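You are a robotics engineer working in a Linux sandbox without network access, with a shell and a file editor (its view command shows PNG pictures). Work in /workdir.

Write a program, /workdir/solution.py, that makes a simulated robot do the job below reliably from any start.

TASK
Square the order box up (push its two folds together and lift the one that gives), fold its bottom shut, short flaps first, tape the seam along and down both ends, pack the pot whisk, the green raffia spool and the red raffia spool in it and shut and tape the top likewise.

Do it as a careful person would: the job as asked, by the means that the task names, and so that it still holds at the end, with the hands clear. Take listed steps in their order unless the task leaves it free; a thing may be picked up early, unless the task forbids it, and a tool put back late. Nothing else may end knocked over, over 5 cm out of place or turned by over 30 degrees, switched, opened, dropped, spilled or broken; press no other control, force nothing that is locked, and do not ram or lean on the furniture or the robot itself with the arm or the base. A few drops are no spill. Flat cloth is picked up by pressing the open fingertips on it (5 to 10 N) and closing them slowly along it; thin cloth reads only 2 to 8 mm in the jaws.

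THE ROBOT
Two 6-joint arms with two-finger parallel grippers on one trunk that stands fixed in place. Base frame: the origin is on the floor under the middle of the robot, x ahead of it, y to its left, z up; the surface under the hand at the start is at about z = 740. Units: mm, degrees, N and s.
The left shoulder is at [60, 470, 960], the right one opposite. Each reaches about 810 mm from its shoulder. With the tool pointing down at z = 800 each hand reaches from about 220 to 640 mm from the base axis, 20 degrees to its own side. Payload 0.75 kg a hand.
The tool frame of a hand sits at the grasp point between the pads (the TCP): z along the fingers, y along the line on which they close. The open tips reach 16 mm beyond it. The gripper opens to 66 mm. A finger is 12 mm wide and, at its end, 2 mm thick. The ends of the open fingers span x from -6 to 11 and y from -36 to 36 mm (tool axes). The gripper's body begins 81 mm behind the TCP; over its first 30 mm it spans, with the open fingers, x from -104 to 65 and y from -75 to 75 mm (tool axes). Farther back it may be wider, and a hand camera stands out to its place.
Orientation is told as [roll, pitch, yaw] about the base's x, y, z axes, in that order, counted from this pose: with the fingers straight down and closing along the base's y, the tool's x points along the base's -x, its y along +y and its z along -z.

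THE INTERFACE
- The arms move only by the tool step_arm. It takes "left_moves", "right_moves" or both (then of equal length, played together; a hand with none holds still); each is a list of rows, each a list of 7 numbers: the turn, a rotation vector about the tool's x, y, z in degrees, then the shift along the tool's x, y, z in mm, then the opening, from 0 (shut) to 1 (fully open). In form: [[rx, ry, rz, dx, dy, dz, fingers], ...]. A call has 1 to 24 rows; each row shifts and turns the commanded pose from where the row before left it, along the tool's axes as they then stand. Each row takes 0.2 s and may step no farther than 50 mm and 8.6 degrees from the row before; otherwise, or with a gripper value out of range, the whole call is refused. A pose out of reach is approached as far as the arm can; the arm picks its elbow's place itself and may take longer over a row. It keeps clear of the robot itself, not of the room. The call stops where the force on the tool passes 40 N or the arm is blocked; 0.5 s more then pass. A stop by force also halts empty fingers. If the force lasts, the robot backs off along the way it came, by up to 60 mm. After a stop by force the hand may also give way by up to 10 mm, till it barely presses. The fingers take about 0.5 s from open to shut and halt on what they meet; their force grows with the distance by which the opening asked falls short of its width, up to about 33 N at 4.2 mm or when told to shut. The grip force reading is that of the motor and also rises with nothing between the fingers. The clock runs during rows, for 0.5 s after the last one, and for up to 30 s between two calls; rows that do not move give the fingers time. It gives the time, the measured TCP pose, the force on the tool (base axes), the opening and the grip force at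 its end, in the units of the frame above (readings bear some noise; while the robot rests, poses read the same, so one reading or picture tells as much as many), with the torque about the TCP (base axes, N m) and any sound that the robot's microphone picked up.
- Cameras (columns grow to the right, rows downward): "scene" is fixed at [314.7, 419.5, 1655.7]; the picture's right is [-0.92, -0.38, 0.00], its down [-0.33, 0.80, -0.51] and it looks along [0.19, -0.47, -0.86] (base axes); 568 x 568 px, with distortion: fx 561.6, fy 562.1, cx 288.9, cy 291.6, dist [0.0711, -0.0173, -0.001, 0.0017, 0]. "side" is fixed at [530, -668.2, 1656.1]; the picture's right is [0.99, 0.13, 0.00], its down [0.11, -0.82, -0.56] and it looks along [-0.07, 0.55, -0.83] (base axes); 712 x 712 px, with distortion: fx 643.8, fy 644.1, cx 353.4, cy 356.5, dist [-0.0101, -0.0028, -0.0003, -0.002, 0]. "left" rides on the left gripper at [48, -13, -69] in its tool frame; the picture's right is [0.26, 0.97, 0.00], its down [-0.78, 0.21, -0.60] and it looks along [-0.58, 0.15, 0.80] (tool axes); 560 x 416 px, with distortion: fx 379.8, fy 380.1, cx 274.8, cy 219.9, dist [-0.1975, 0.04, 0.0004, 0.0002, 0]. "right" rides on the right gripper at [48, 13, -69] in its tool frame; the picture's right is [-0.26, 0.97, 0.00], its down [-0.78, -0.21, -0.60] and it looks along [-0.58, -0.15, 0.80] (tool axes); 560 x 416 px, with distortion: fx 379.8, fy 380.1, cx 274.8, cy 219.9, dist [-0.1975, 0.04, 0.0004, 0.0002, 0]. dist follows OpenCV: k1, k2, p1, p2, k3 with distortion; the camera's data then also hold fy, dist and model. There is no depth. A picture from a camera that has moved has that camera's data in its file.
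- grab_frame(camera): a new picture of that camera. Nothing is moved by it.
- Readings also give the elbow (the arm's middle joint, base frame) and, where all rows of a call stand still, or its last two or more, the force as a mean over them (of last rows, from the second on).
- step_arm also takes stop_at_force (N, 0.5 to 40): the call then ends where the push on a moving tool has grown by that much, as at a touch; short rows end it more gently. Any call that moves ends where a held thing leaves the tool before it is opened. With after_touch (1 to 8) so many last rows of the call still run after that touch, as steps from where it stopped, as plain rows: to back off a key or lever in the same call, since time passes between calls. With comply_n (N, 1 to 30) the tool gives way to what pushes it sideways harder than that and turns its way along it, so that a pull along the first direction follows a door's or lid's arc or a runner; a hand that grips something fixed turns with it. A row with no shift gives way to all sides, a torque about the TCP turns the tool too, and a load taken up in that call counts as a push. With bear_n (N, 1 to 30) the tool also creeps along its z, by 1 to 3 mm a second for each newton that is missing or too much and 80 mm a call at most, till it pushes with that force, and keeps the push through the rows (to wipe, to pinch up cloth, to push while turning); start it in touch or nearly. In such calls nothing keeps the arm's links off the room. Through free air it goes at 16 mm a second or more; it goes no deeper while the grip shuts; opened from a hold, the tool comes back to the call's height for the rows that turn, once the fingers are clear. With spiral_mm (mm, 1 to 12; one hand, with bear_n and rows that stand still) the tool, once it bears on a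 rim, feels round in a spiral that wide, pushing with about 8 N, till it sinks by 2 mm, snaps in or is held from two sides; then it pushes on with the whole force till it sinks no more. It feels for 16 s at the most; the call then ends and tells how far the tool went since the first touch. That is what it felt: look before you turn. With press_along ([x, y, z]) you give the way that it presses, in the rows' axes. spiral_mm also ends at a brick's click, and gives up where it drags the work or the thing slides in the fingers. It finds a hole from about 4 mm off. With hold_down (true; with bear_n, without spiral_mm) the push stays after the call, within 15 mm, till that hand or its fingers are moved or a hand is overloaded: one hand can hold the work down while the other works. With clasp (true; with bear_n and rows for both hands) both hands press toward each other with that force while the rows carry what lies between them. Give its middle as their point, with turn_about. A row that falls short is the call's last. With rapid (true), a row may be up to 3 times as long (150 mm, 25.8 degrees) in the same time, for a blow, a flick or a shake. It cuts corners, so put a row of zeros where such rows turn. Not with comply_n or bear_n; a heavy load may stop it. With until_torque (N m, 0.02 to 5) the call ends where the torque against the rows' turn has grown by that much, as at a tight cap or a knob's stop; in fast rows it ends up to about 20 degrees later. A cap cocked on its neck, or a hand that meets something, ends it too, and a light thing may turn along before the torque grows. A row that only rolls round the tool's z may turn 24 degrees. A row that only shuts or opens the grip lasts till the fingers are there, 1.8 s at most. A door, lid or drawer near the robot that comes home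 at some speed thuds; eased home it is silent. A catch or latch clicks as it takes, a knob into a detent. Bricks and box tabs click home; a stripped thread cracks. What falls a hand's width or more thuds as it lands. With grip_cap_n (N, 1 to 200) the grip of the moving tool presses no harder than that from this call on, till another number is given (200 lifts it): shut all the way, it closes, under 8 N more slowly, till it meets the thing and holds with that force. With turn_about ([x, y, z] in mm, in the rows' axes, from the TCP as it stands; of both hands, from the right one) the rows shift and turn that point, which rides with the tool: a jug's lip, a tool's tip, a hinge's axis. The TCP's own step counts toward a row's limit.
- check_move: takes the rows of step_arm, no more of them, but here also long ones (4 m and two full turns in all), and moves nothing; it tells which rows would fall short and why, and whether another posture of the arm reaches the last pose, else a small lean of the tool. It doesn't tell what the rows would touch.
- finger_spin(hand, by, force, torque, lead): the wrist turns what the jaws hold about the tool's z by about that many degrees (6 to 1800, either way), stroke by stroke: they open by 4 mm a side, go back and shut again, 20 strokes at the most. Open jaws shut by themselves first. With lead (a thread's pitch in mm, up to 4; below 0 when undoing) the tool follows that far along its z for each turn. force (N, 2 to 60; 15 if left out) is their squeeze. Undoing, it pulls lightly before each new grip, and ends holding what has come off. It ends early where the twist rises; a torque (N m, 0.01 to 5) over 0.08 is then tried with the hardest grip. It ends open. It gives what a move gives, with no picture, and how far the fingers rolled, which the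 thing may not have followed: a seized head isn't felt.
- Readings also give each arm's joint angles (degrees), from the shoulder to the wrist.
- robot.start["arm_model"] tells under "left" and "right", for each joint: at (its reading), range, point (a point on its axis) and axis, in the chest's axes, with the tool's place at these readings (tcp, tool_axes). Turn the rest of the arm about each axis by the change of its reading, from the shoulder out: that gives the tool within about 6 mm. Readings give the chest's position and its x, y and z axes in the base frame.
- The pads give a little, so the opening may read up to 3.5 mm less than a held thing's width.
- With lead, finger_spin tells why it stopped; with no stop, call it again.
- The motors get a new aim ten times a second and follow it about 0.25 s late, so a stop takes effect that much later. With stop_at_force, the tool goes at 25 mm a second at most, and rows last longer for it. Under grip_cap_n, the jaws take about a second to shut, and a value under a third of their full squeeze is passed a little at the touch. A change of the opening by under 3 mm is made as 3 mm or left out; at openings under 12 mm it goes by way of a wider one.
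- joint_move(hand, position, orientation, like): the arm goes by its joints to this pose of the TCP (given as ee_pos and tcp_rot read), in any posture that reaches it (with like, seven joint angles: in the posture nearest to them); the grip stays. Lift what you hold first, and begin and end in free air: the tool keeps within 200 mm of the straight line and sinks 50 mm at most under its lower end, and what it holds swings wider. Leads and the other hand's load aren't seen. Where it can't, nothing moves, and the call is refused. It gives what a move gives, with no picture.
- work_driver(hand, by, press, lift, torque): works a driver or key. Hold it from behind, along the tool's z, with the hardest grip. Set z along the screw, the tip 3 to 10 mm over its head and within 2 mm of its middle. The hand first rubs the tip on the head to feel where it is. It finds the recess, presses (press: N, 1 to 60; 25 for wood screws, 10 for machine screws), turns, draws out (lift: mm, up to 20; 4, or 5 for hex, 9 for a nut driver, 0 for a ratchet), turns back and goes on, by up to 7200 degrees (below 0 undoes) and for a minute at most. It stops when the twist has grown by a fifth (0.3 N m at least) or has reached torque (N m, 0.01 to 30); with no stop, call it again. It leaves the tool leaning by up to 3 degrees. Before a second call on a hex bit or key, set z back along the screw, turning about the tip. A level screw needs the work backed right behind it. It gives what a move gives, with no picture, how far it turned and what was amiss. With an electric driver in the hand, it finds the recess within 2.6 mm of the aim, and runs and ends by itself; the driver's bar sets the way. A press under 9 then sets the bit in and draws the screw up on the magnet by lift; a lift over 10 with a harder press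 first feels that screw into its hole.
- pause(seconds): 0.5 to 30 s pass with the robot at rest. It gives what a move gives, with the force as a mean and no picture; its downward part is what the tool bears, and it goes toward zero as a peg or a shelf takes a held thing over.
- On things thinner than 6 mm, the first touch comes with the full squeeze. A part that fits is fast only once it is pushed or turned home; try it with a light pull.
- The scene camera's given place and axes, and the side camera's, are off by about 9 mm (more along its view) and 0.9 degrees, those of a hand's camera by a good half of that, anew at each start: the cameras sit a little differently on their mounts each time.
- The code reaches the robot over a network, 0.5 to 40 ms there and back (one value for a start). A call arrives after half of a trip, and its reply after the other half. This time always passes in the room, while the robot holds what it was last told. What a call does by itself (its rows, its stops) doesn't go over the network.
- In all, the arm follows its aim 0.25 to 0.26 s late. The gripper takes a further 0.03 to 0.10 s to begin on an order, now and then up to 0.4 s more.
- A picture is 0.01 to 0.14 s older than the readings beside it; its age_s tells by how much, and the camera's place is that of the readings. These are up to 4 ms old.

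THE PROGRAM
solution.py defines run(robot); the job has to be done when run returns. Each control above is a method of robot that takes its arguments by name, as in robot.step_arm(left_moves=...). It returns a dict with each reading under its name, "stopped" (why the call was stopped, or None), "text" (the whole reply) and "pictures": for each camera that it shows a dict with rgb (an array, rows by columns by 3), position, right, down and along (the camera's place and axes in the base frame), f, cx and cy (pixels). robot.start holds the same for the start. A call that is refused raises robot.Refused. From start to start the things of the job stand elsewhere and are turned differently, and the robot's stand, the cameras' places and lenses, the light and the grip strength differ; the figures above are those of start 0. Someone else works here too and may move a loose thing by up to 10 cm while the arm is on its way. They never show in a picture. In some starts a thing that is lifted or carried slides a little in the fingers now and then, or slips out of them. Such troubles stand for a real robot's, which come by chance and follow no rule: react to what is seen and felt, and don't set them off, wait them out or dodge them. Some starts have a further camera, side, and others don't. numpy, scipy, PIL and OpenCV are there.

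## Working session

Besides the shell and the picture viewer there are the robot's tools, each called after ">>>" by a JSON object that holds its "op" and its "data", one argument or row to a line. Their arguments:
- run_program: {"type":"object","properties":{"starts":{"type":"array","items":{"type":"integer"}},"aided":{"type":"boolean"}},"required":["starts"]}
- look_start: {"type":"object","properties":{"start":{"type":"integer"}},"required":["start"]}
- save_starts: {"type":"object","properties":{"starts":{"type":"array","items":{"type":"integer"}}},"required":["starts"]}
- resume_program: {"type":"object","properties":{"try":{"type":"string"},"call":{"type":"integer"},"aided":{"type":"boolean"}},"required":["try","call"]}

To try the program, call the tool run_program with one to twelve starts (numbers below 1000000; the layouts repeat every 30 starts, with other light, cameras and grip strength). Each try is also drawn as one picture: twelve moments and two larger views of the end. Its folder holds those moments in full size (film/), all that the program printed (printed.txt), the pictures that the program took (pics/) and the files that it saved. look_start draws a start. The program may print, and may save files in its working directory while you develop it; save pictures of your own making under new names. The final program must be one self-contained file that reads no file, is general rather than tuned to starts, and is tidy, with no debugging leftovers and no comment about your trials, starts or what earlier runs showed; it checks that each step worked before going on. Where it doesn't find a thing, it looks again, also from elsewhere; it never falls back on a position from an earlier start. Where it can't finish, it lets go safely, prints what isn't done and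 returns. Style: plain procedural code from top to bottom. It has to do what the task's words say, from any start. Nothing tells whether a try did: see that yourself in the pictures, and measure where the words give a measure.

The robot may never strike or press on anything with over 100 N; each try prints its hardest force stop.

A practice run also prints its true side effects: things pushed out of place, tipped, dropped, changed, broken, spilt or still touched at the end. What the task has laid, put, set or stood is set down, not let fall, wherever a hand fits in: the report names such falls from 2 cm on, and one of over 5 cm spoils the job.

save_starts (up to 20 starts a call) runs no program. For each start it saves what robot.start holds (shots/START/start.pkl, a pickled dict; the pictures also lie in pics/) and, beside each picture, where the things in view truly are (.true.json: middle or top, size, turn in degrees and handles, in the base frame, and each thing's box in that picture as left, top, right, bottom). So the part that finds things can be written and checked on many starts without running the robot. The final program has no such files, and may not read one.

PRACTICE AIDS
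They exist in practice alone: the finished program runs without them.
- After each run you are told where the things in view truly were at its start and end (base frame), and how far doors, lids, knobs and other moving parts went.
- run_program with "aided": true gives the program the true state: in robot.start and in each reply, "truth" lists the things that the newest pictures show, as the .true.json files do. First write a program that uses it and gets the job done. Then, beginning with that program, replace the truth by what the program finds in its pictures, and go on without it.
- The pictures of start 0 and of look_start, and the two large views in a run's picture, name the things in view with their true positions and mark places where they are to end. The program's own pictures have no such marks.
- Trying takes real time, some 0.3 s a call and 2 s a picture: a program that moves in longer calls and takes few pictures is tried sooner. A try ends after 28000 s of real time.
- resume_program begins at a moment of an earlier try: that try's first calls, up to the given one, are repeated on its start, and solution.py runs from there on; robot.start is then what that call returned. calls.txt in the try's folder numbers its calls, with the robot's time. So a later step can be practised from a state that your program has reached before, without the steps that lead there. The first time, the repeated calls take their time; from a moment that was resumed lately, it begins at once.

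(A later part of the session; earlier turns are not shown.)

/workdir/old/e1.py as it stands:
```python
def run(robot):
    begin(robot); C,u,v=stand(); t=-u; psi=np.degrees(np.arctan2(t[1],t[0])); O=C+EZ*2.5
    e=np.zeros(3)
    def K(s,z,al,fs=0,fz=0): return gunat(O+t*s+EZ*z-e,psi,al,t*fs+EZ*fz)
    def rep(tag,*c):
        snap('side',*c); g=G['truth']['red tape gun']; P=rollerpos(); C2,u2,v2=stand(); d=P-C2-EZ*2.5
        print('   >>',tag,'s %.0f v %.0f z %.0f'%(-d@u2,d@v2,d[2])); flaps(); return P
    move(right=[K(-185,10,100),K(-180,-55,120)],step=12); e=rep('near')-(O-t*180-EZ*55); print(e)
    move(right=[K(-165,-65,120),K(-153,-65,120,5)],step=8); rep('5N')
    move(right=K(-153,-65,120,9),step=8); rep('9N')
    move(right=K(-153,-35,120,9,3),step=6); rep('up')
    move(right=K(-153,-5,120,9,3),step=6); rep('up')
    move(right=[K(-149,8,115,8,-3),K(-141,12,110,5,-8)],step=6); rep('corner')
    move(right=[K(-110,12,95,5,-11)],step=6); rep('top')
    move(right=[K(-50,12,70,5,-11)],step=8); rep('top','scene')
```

>>> {"op": "run_program", "data": {
  "starts": [126,127,128,129]
}}

```text
start 126: the program ran to its end; ended at 1341 s after 766 calls; force stops 0; side effects: none; picture: runs/114_start126/film.png
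truly, at the start (base frame, mm): order box middle [425.0, -85.0, 742.0], turned -90.0 degrees; pot whisk middle [478.0, 112.0, 764.0], turned -99.0 degrees; order box inside top [370.0, -85.0, 818.0], turned -90.0 degrees; green raffia spool middle [341.0, 249.0, 768.0], turned -45.0 degrees; red raffia spool middle [601.0, 241.0, 768.0], turned -105.0 degrees; order box front bottom flap middle [326.0, -85.0, 742.0], turned to 0.0 degrees (shut 90.0, open 0.0); order box left bottom flap middle [330.0, -22.0, 748.0], turned to 0.0 degrees (shut 90.0, open 0.0); order box left wall middle [425.0, -22.0, 748.0], turned to 2.0 degrees (shut 90.0, open 0.0); order box back bottom flap middle [326.0, -235.0, 751.0], turned to 0.0 degrees (shut 90.0, open 0.0); order box back wall middle [425.0, -235.0, 751.0], turned to 178.0 degrees (shut 90.0, open 0.0); order box left top flap middle [520.0, -22.0, 748.0], turned to 0.0 degrees (shut 90.0, open 0.0); order box front top flap middle [524.0, -85.0, 742.0], turned to 0.0 degrees (shut 90.0, open 0.0); order box right bottom flap middle [330.0, -298.0, 744.0], turned to -0.0 degrees (shut 90.0, open 0.0); order box right wall middle [425.0, -298.0, 744.0], turned to 2.0 degrees (shut 90.0, open 0.0); order box back top flap middle [524.0, -235.0, 751.0], turned to 0.0 degrees (shut 90.0, open 0.0); order box right top flap middle [520.0, -298.0, 744.0], turned to -0.0 degrees (shut 90.0, open 0.0)
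truly, at the end (base frame, mm): order box middle [438.0, -78.0, 802.0], turned -46.0 degrees; pot whisk middle [372.0, -159.0, 772.0], turned -136.0 degrees; order box inside top [383.0, -131.0, 748.0], turned -46.0 degrees; green raffia spool middle [374.0, -82.0, 773.0], turned 36.0 degrees; red raffia spool middle [440.0, -141.0, 774.0], turned -42.0 degrees; order box front top flap middle [411.0, -104.0, 863.0], turned to 90.3 degrees (shut 90.0, open 0.0); order box back top flap middle [359.0, -162.0, 863.0], turned to 90.0 degrees (shut 90.0, open 0.0); order box left top flap middle [316.0, -59.0, 859.0], turned to 90.0 degrees (shut 90.0, open 0.0); order box right top flap middle [454.0, -207.0, 859.0], turned to 90.0 degrees (shut 90.0, open 0.0); order box back wall middle [332.0, -189.0, 802.0], turned to 92.5 degrees (shut 90.0, open 0.0); order box left wall middle [288.0, -33.0, 802.0], turned to 87.5 degrees (shut 90.0, open 0.0); red tape gun middle [416.0, -341.0, 767.0], turned 20.0 degrees; order box right wall middle [481.0, -234.0, 802.0], turned to 87.5 degrees (shut 90.0, open 0.0); order box front bottom flap middle [411.0, -104.0, 742.0], turned to 90.0 degrees (shut 90.0, open 0.0); order box left bottom flap middle [316.0, -59.0, 745.0], turned to 89.7 degrees (shut 90.0, open 0.0); order box back bottom flap middle [359.0, -162.0, 742.0], turned to 90.0 degrees (shut 90.0, open 0.0)
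truly, parts that move: order box front bottom flap turns from 90 (shut) to 0 (open) degrees: 0 at the start, 0 to 90.4 on the way, 90 at the end; order box left bottom flap turns from 90 (shut) to 0 (open) degrees: 0 at the start, -12.4 to 153.4 on the way, 89.7 at the end; order box left wall turns from 90 (shut) to 0 (open) degrees: 2 at the start, 2 to 135 on the way, 87.5 at the end; order box back bottom flap turns from 90 (shut) to 0 (open) degrees: 0 at the start, -14.6 to 90.4 on the way, 90 at the end; order box back wall turns from 90 (shut) to 0 (open) degrees: 178 at the start, 45 to 178 on the way, 92.5 at the end; order box left top flap turns from 90 (shut) to 0 (open) degrees: 0 at the start, -13.3 to 146.6 on the way, 90 at the end; order box front top flap turns from 90 (shut) to 0 (open) degrees: 0 at the start, -70.5 to 90.3 on the way, 90.3 at the end; order box right bottom flap turns from 90 (shut) to 0 (open) degrees: -0 at the start, -12.6 to 156.9 on the way, 89.7 at the end
Done: squaring the box up
Done: shutting and taping its bottom
Done: packing the pot whisk
Done: packing the green raffia spool
Done: packing the red raffia spool
return_gun: a held thing has slipped out of the fingers
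take_upturned_gun: the upturned tape gun is not to be found
take_upturned_gun: the upturned tape gun is not to be found
take_upturned_gun: the upturned tape gun is not to be found
take_upturned_gun: the upturned tape gun is not to be found
take_upturned_gun: the upturned tape gun is not to be found
Stopped: the tape gun is not back in its place. Not done: shutting and taping its top.

start 127: the program ran to its end; ended at 858 s after 460 calls; force stops 1, the hardest at 45 N; side effects: none; picture: runs/114_start127/film.png
truly, at the start (base frame, mm): order box middle [418.0, -121.0, 742.0], turned -85.0 degrees; pot whisk middle [418.0, 147.0, 764.0], turned 85.0 degrees; order box inside top [364.0, -126.0, 818.0], turned -85.0 degrees; green raffia spool middle [327.0, 262.0, 768.0], turned 8.0 degrees; red raffia spool middle [539.0, 269.0, 768.0], turned 23.0 degrees; order box left bottom flap middle [318.0, -67.0, 748.0], turned to 0.0 degrees (shut 90.0, open 0.0); order box front bottom flap middle [320.0, -130.0, 742.0], turned to 0.0 degrees (shut 90.0, open 0.0); order box left wall middle [413.0, -59.0, 748.0], turned to 2.0 degrees (shut 90.0, open 0.0); order box back bottom flap middle [332.0, -279.0, 751.0], turned to 0.0 degrees (shut 90.0, open 0.0); order box left top flap middle [508.0, -51.0, 748.0], turned to 0.0 degrees (shut 90.0, open 0.0); order box back wall middle [431.0, -271.0, 751.0], turned to 178.0 degrees (shut 90.0, open 0.0); order box front top flap middle [517.0, -113.0, 742.0], turned to 0.0 degrees (shut 90.0, open 0.0); order box right bottom flap middle [341.0, -341.0, 744.0], turned to -0.0 degrees (shut 90.0, open 0.0); order box right wall middle [436.0, -333.0, 744.0], turned to 2.0 degrees (shut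 90.0, open 0.0); order box back top flap middle [529.0, -263.0, 751.0], turned to 0.0 degrees (shut 90.0, open 0.0)
truly, at the end (base frame, mm): order box middle [450.0, -89.0, 802.0], turned -46.0 degrees; pot whisk middle [391.0, -169.0, 772.0], turned 46.0 degrees; order box inside top [395.0, -142.0, 748.0], turned -46.0 degrees; green raffia spool middle [405.0, -91.0, 771.0], turned 92.0 degrees; red raffia spool middle [455.0, -137.0, 773.0], turned 92.0 degrees; red tape gun middle [451.0, -532.0, 769.0], turned 8.0 degrees; order box back top flap middle [371.0, -174.0, 863.0], turned to 89.9 degrees (shut 90.0, open 0.0); order box back wall middle [344.0, -200.0, 802.0], turned to 92.3 degrees (shut 90.0, open 0.0); order box right wall middle [494.0, -244.0, 802.0], turned to 87.7 degrees (shut 90.0, open 0.0); order box front top flap middle [422.0, -115.0, 863.0], turned to 90.3 degrees (shut 90.0, open 0.0); order box left top flap middle [327.0, -71.0, 859.0], turned to 90.0 degrees (shut 90.0, open 0.0); order box left wall middle [299.0, -45.0, 802.0], turned to 87.7 degrees (shut 90.0, open 0.0); order box back bottom flap middle [371.0, -174.0, 742.0], turned to 90.0 degrees (shut 90.0, open 0.0)
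truly, parts that move: order box left bottom flap turns from 90 (shut) to 0 (open) degrees: 0 at the start, -11.4 to 156 on the way, 89.7 at the end; order box front bottom flap turns from 90 (shut) to 0 (open) degrees: 0 at the start, 0 to 90.6 on the way, 90 at the end; order box left wall turns from 90 (shut) to 0 (open) degrees: 2 at the start, 2 to 135 on the way, 87.7 at the end; order box back bottom flap turns from 90 (shut) to 0 (open) degrees: 0 at the start, -13.5 to 90.4 on the way, 90 at the end; order box left top flap turns from 90 (shut) to 0 (open) degrees: 0 at the start, -12.8 to 148.7 on the way, 90 at the end; order box back wall turns from 90 (shut) to 0 (open) degrees: 178 at the start, 45 to 178 on the way, 92.3 at the end; order box front top flap turns from 90 (shut) to 0 (open) degrees: 0 at the start, -69.2 to 90.3 on the way, 90.3 at the end; order box right bottom flap turns from 90 (shut) to 0 (open) degrees: -0 at the start, -11.6 to 157.7 on the way, 89.7 at the end
Done: squaring the box up
Done: shutting and taping its bottom
Done: packing the pot whisk
Done: packing the green raffia spool
Done: packing the red raffia spool
Done: shutting and taping its top

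start 128: the program ran to its end; ended at 913 s after 491 calls; force stops 0; side effects: none; picture: runs/114_start128/film.png
truly, at the start (base frame, mm): order box middle [425.0, -185.0, 742.0], turned -90.0 degrees; pot whisk middle [443.0, 30.0, 764.0], turned -90.0 degrees; order box inside top [370.0, -185.0, 818.0], turned -90.0 degrees; green raffia spool middle [351.0, 214.0, 768.0], turned -40.0 degrees; red raffia spool middle [544.0, 189.0, 768.0], turned 176.0 degrees; order box front bottom flap middle [326.0, -185.0, 742.0], turned to 0.0 degrees (shut 90.0, open 0.0); order box left bottom flap middle [330.0, -122.0, 748.0], turned to 0.0 degrees (shut 90.0, open 0.0); order box left wall middle [425.0, -122.0, 748.0], turned to 2.0 degrees (shut 90.0, open 0.0); order box back bottom flap middle [326.0, -335.0, 751.0], turned to 0.0 degrees (shut 90.0, open 0.0); order box back wall middle [425.0, -335.0, 751.0], turned to 178.0 degrees (shut 90.0, open 0.0); order box front top flap middle [524.0, -185.0, 742.0], turned to 0.0 degrees (shut 90.0, open 0.0); order box left top flap middle [520.0, -122.0, 748.0], turned to 0.0 degrees (shut 90.0, open 0.0); order box back top flap middle [524.0, -335.0, 751.0], turned to 0.0 degrees (shut 90.0, open 0.0); order box right bottom flap middle [330.0, -398.0, 744.0], turned to -0.0 degrees (shut 90.0, open 0.0); order box right wall middle [425.0, -398.0, 744.0], turned to 2.0 degrees (shut 90.0, open 0.0); order box right top flap middle [520.0, -398.0, 744.0], turned to -0.0 degrees (shut 90.0, open 0.0)
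truly, at the end (base frame, mm): order box middle [444.0, -81.0, 802.0], turned -48.0 degrees; pot whisk middle [376.0, -159.0, 772.0], turned -129.0 degrees; order box inside top [387.0, -133.0, 748.0], turned -48.0 degrees; green raffia spool middle [388.0, -83.0, 772.0], turned 37.0 degrees; red raffia spool middle [444.0, -142.0, 773.0], turned -118.0 degrees; red tape gun middle [444.0, -605.0, 769.0], turned 12.0 degrees; order box right top flap middle [456.0, -210.0, 859.0], turned to 90.1 degrees (shut 90.0, open 0.0); order box back top flap middle [361.0, -162.0, 863.0], turned to 89.7 degrees (shut 90.0, open 0.0); order box right wall middle [482.0, -238.0, 802.0], turned to 88.4 degrees (shut 90.0, open 0.0); order box back wall middle [333.0, -187.0, 802.0], turned to 91.6 degrees (shut 90.0, open 0.0); order box left top flap middle [322.0, -59.0, 858.0], turned to 91.2 degrees (shut 90.0, open 0.0); order box left wall middle [295.0, -31.0, 802.0], turned to 88.4 degrees (shut 90.0, open 0.0); order box front top flap middle [416.0, -107.0, 863.0], turned to 90.3 degrees (shut 90.0, open 0.0); order box right bottom flap middle [456.0, -210.0, 745.0], turned to 89.7 degrees (shut 90.0, open 0.0)
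truly, parts that move: order box front bottom flap turns from 90 (shut) to 0 (open) degrees: 0 at the start, 0 to 90.4 on the way, 90 at the end; order box left bottom flap turns from 90 (shut) to 0 (open) degrees: 0 at the start, -11.6 to 155.6 on the way, 89.7 at the end; order box left wall turns from 90 (shut) to 0 (open) degrees: 2 at the start, 2 to 135 on the way, 88.4 at the end; order box back bottom flap turns from 90 (shut) to 0 (open) degrees: 0 at the start, -13.7 to 90.5 on the way, 90 at the end; order box back wall turns from 90 (shut) to 0 (open) degrees: 178 at the start, 45 to 178 on the way, 91.6 at the end; order box front top flap turns from 90 (shut) to 0 (open) degrees: 0 at the start, -68.3 to 90.4 on the way, 90.3 at the end; order box left top flap turns from 90 (shut) to 0 (open) degrees: 0 at the start, -12.6 to 153.5 on the way, 91.2 at the end; order box back top flap turns from 90 (shut) to 0 (open) degrees: 0 at the start, -64 to 90.3 on the way, 89.7 at the end
Done: squaring the box up
Done: shutting and taping its bottom
Done: packing the pot whisk
Done: packing the green raffia spool
Done: packing the red raffia spool
Done: shutting and taping its top

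start 129: the program ran to its end; ended at 1008 s after 561 calls; force stops 1, the hardest at 40 N; side effects: none; picture: runs/114_start129/film.png
truly, at the start (base frame, mm): order box middle [411.0, -194.0, 742.0], turned -74.0 degrees; pot whisk middle [423.0, 17.0, 764.0], turned 93.0 degrees; order box inside top [358.0, -209.0, 818.0], turned -74.0 degrees; green raffia spool middle [293.0, 166.0, 768.0], turned -153.0 degrees; red raffia spool middle [457.0, 100.0, 768.0], turned -157.0 degrees; order box left wall middle [394.0, -134.0, 748.0], turned to 2.0 degrees (shut 90.0, open 0.0); order box left top flap middle [485.0, -109.0, 748.0], turned to 0.0 degrees (shut 90.0, open 0.0); order box left bottom flap middle [303.0, -160.0, 748.0], turned to 0.0 degrees (shut 90.0, open 0.0); order box front bottom flap middle [316.0, -221.0, 742.0], turned to 0.0 degrees (shut 90.0, open 0.0); order box back bottom flap middle [356.0, -366.0, 751.0], turned to 0.0 degrees (shut 90.0, open 0.0); order box back wall middle [451.0, -339.0, 751.0], turned to 178.0 degrees (shut 90.0, open 0.0); order box front top flap middle [506.0, -168.0, 742.0], turned to 0.0 degrees (shut 90.0, open 0.0); order box right bottom flap middle [377.0, -425.0, 744.0], turned to -0.0 degrees (shut 90.0, open 0.0); order box back top flap middle [547.0, -312.0, 751.0], turned to 0.0 degrees (shut 90.0, open 0.0); order box right wall middle [468.0, -399.0, 744.0], turned to 2.0 degrees (shut 90.0, open 0.0); leaflet middle [716.0, -7.0, 873.0], turned -86.0 degrees
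truly, at the end (base frame, mm): order box middle [453.0, -91.0, 802.0], turned -49.0 degrees; pot whisk middle [384.0, -173.0, 772.0], turned 41.0 degrees; order box inside top [395.0, -142.0, 748.0], turned -49.0 degrees; green raffia spool middle [401.0, -94.0, 772.0], turned -80.0 degrees; red raffia spool middle [461.0, -153.0, 774.0], turned -94.0 degrees; order box right top flap middle [463.0, -221.0, 859.0], turned to 90.0 degrees (shut 90.0, open 0.0); red tape gun middle [517.0, -565.0, 769.0], turned 2.0 degrees; order box back top flap middle [370.0, -171.0, 863.0], turned to 90.0 degrees (shut 90.0, open 0.0); order box right wall middle [489.0, -249.0, 802.0], turned to 87.9 degrees (shut 90.0, open 0.0); order box back wall middle [341.0, -196.0, 802.0], turned to 92.1 degrees (shut 90.0, open 0.0); order box left top flap middle [331.0, -67.0, 859.0], turned to 90.0 degrees (shut 90.0, open 0.0); order box left wall middle [305.0, -39.0, 802.0], turned to 87.9 degrees (shut 90.0, open 0.0); order box front top flap middle [424.0, -116.0, 863.0], turned to 90.3 degrees (shut 90.0, open 0.0)
truly, parts that move: order box left wall turns from 90 (shut) to 0 (open) degrees: 2 at the start, 2 to 135 on the way, 87.9 at the end; order box left top flap turns from 90 (shut) to 0 (open) degrees: 0 at the start, -12.9 to 148 on the way, 90 at the end; order box left bottom flap turns from 90 (shut) to 0 (open) degrees: 0 at the start, -12.8 to 153.6 on the way, 89.7 at the end; order box front bottom flap turns from 90 (shut) to 0 (open) degrees: 0 at the start, 0 to 90.4 on the way, 90 at the end; order box back bottom flap turns from 90 (shut) to 0 (open) degrees: 0 at the start, -15.7 to 90.4 on the way, 90 at the end; order box back wall turns from 90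 (shut) to 0 (open) degrees: 178 at the start, 45 to 178 on the way, 92.1 at the end; order box front top flap turns from 90 (shut) to 0 (open) degrees: 0 at the start, -68.7 to 90.3 on the way, 90.3 at the end; order box right bottom flap turns from 90 (shut) to 0 (open) degrees: -0 at the start, -12.1 to 156.9 on the way, 89.7 at the end
carry: the fingers have missed the green raffia spool
Done: squaring the box up
Done: shutting and taping its bottom
Done: packing the pot whisk
Done: packing the green raffia spool
Done: packing the red raffia spool
Done: shutting and taping its top
```

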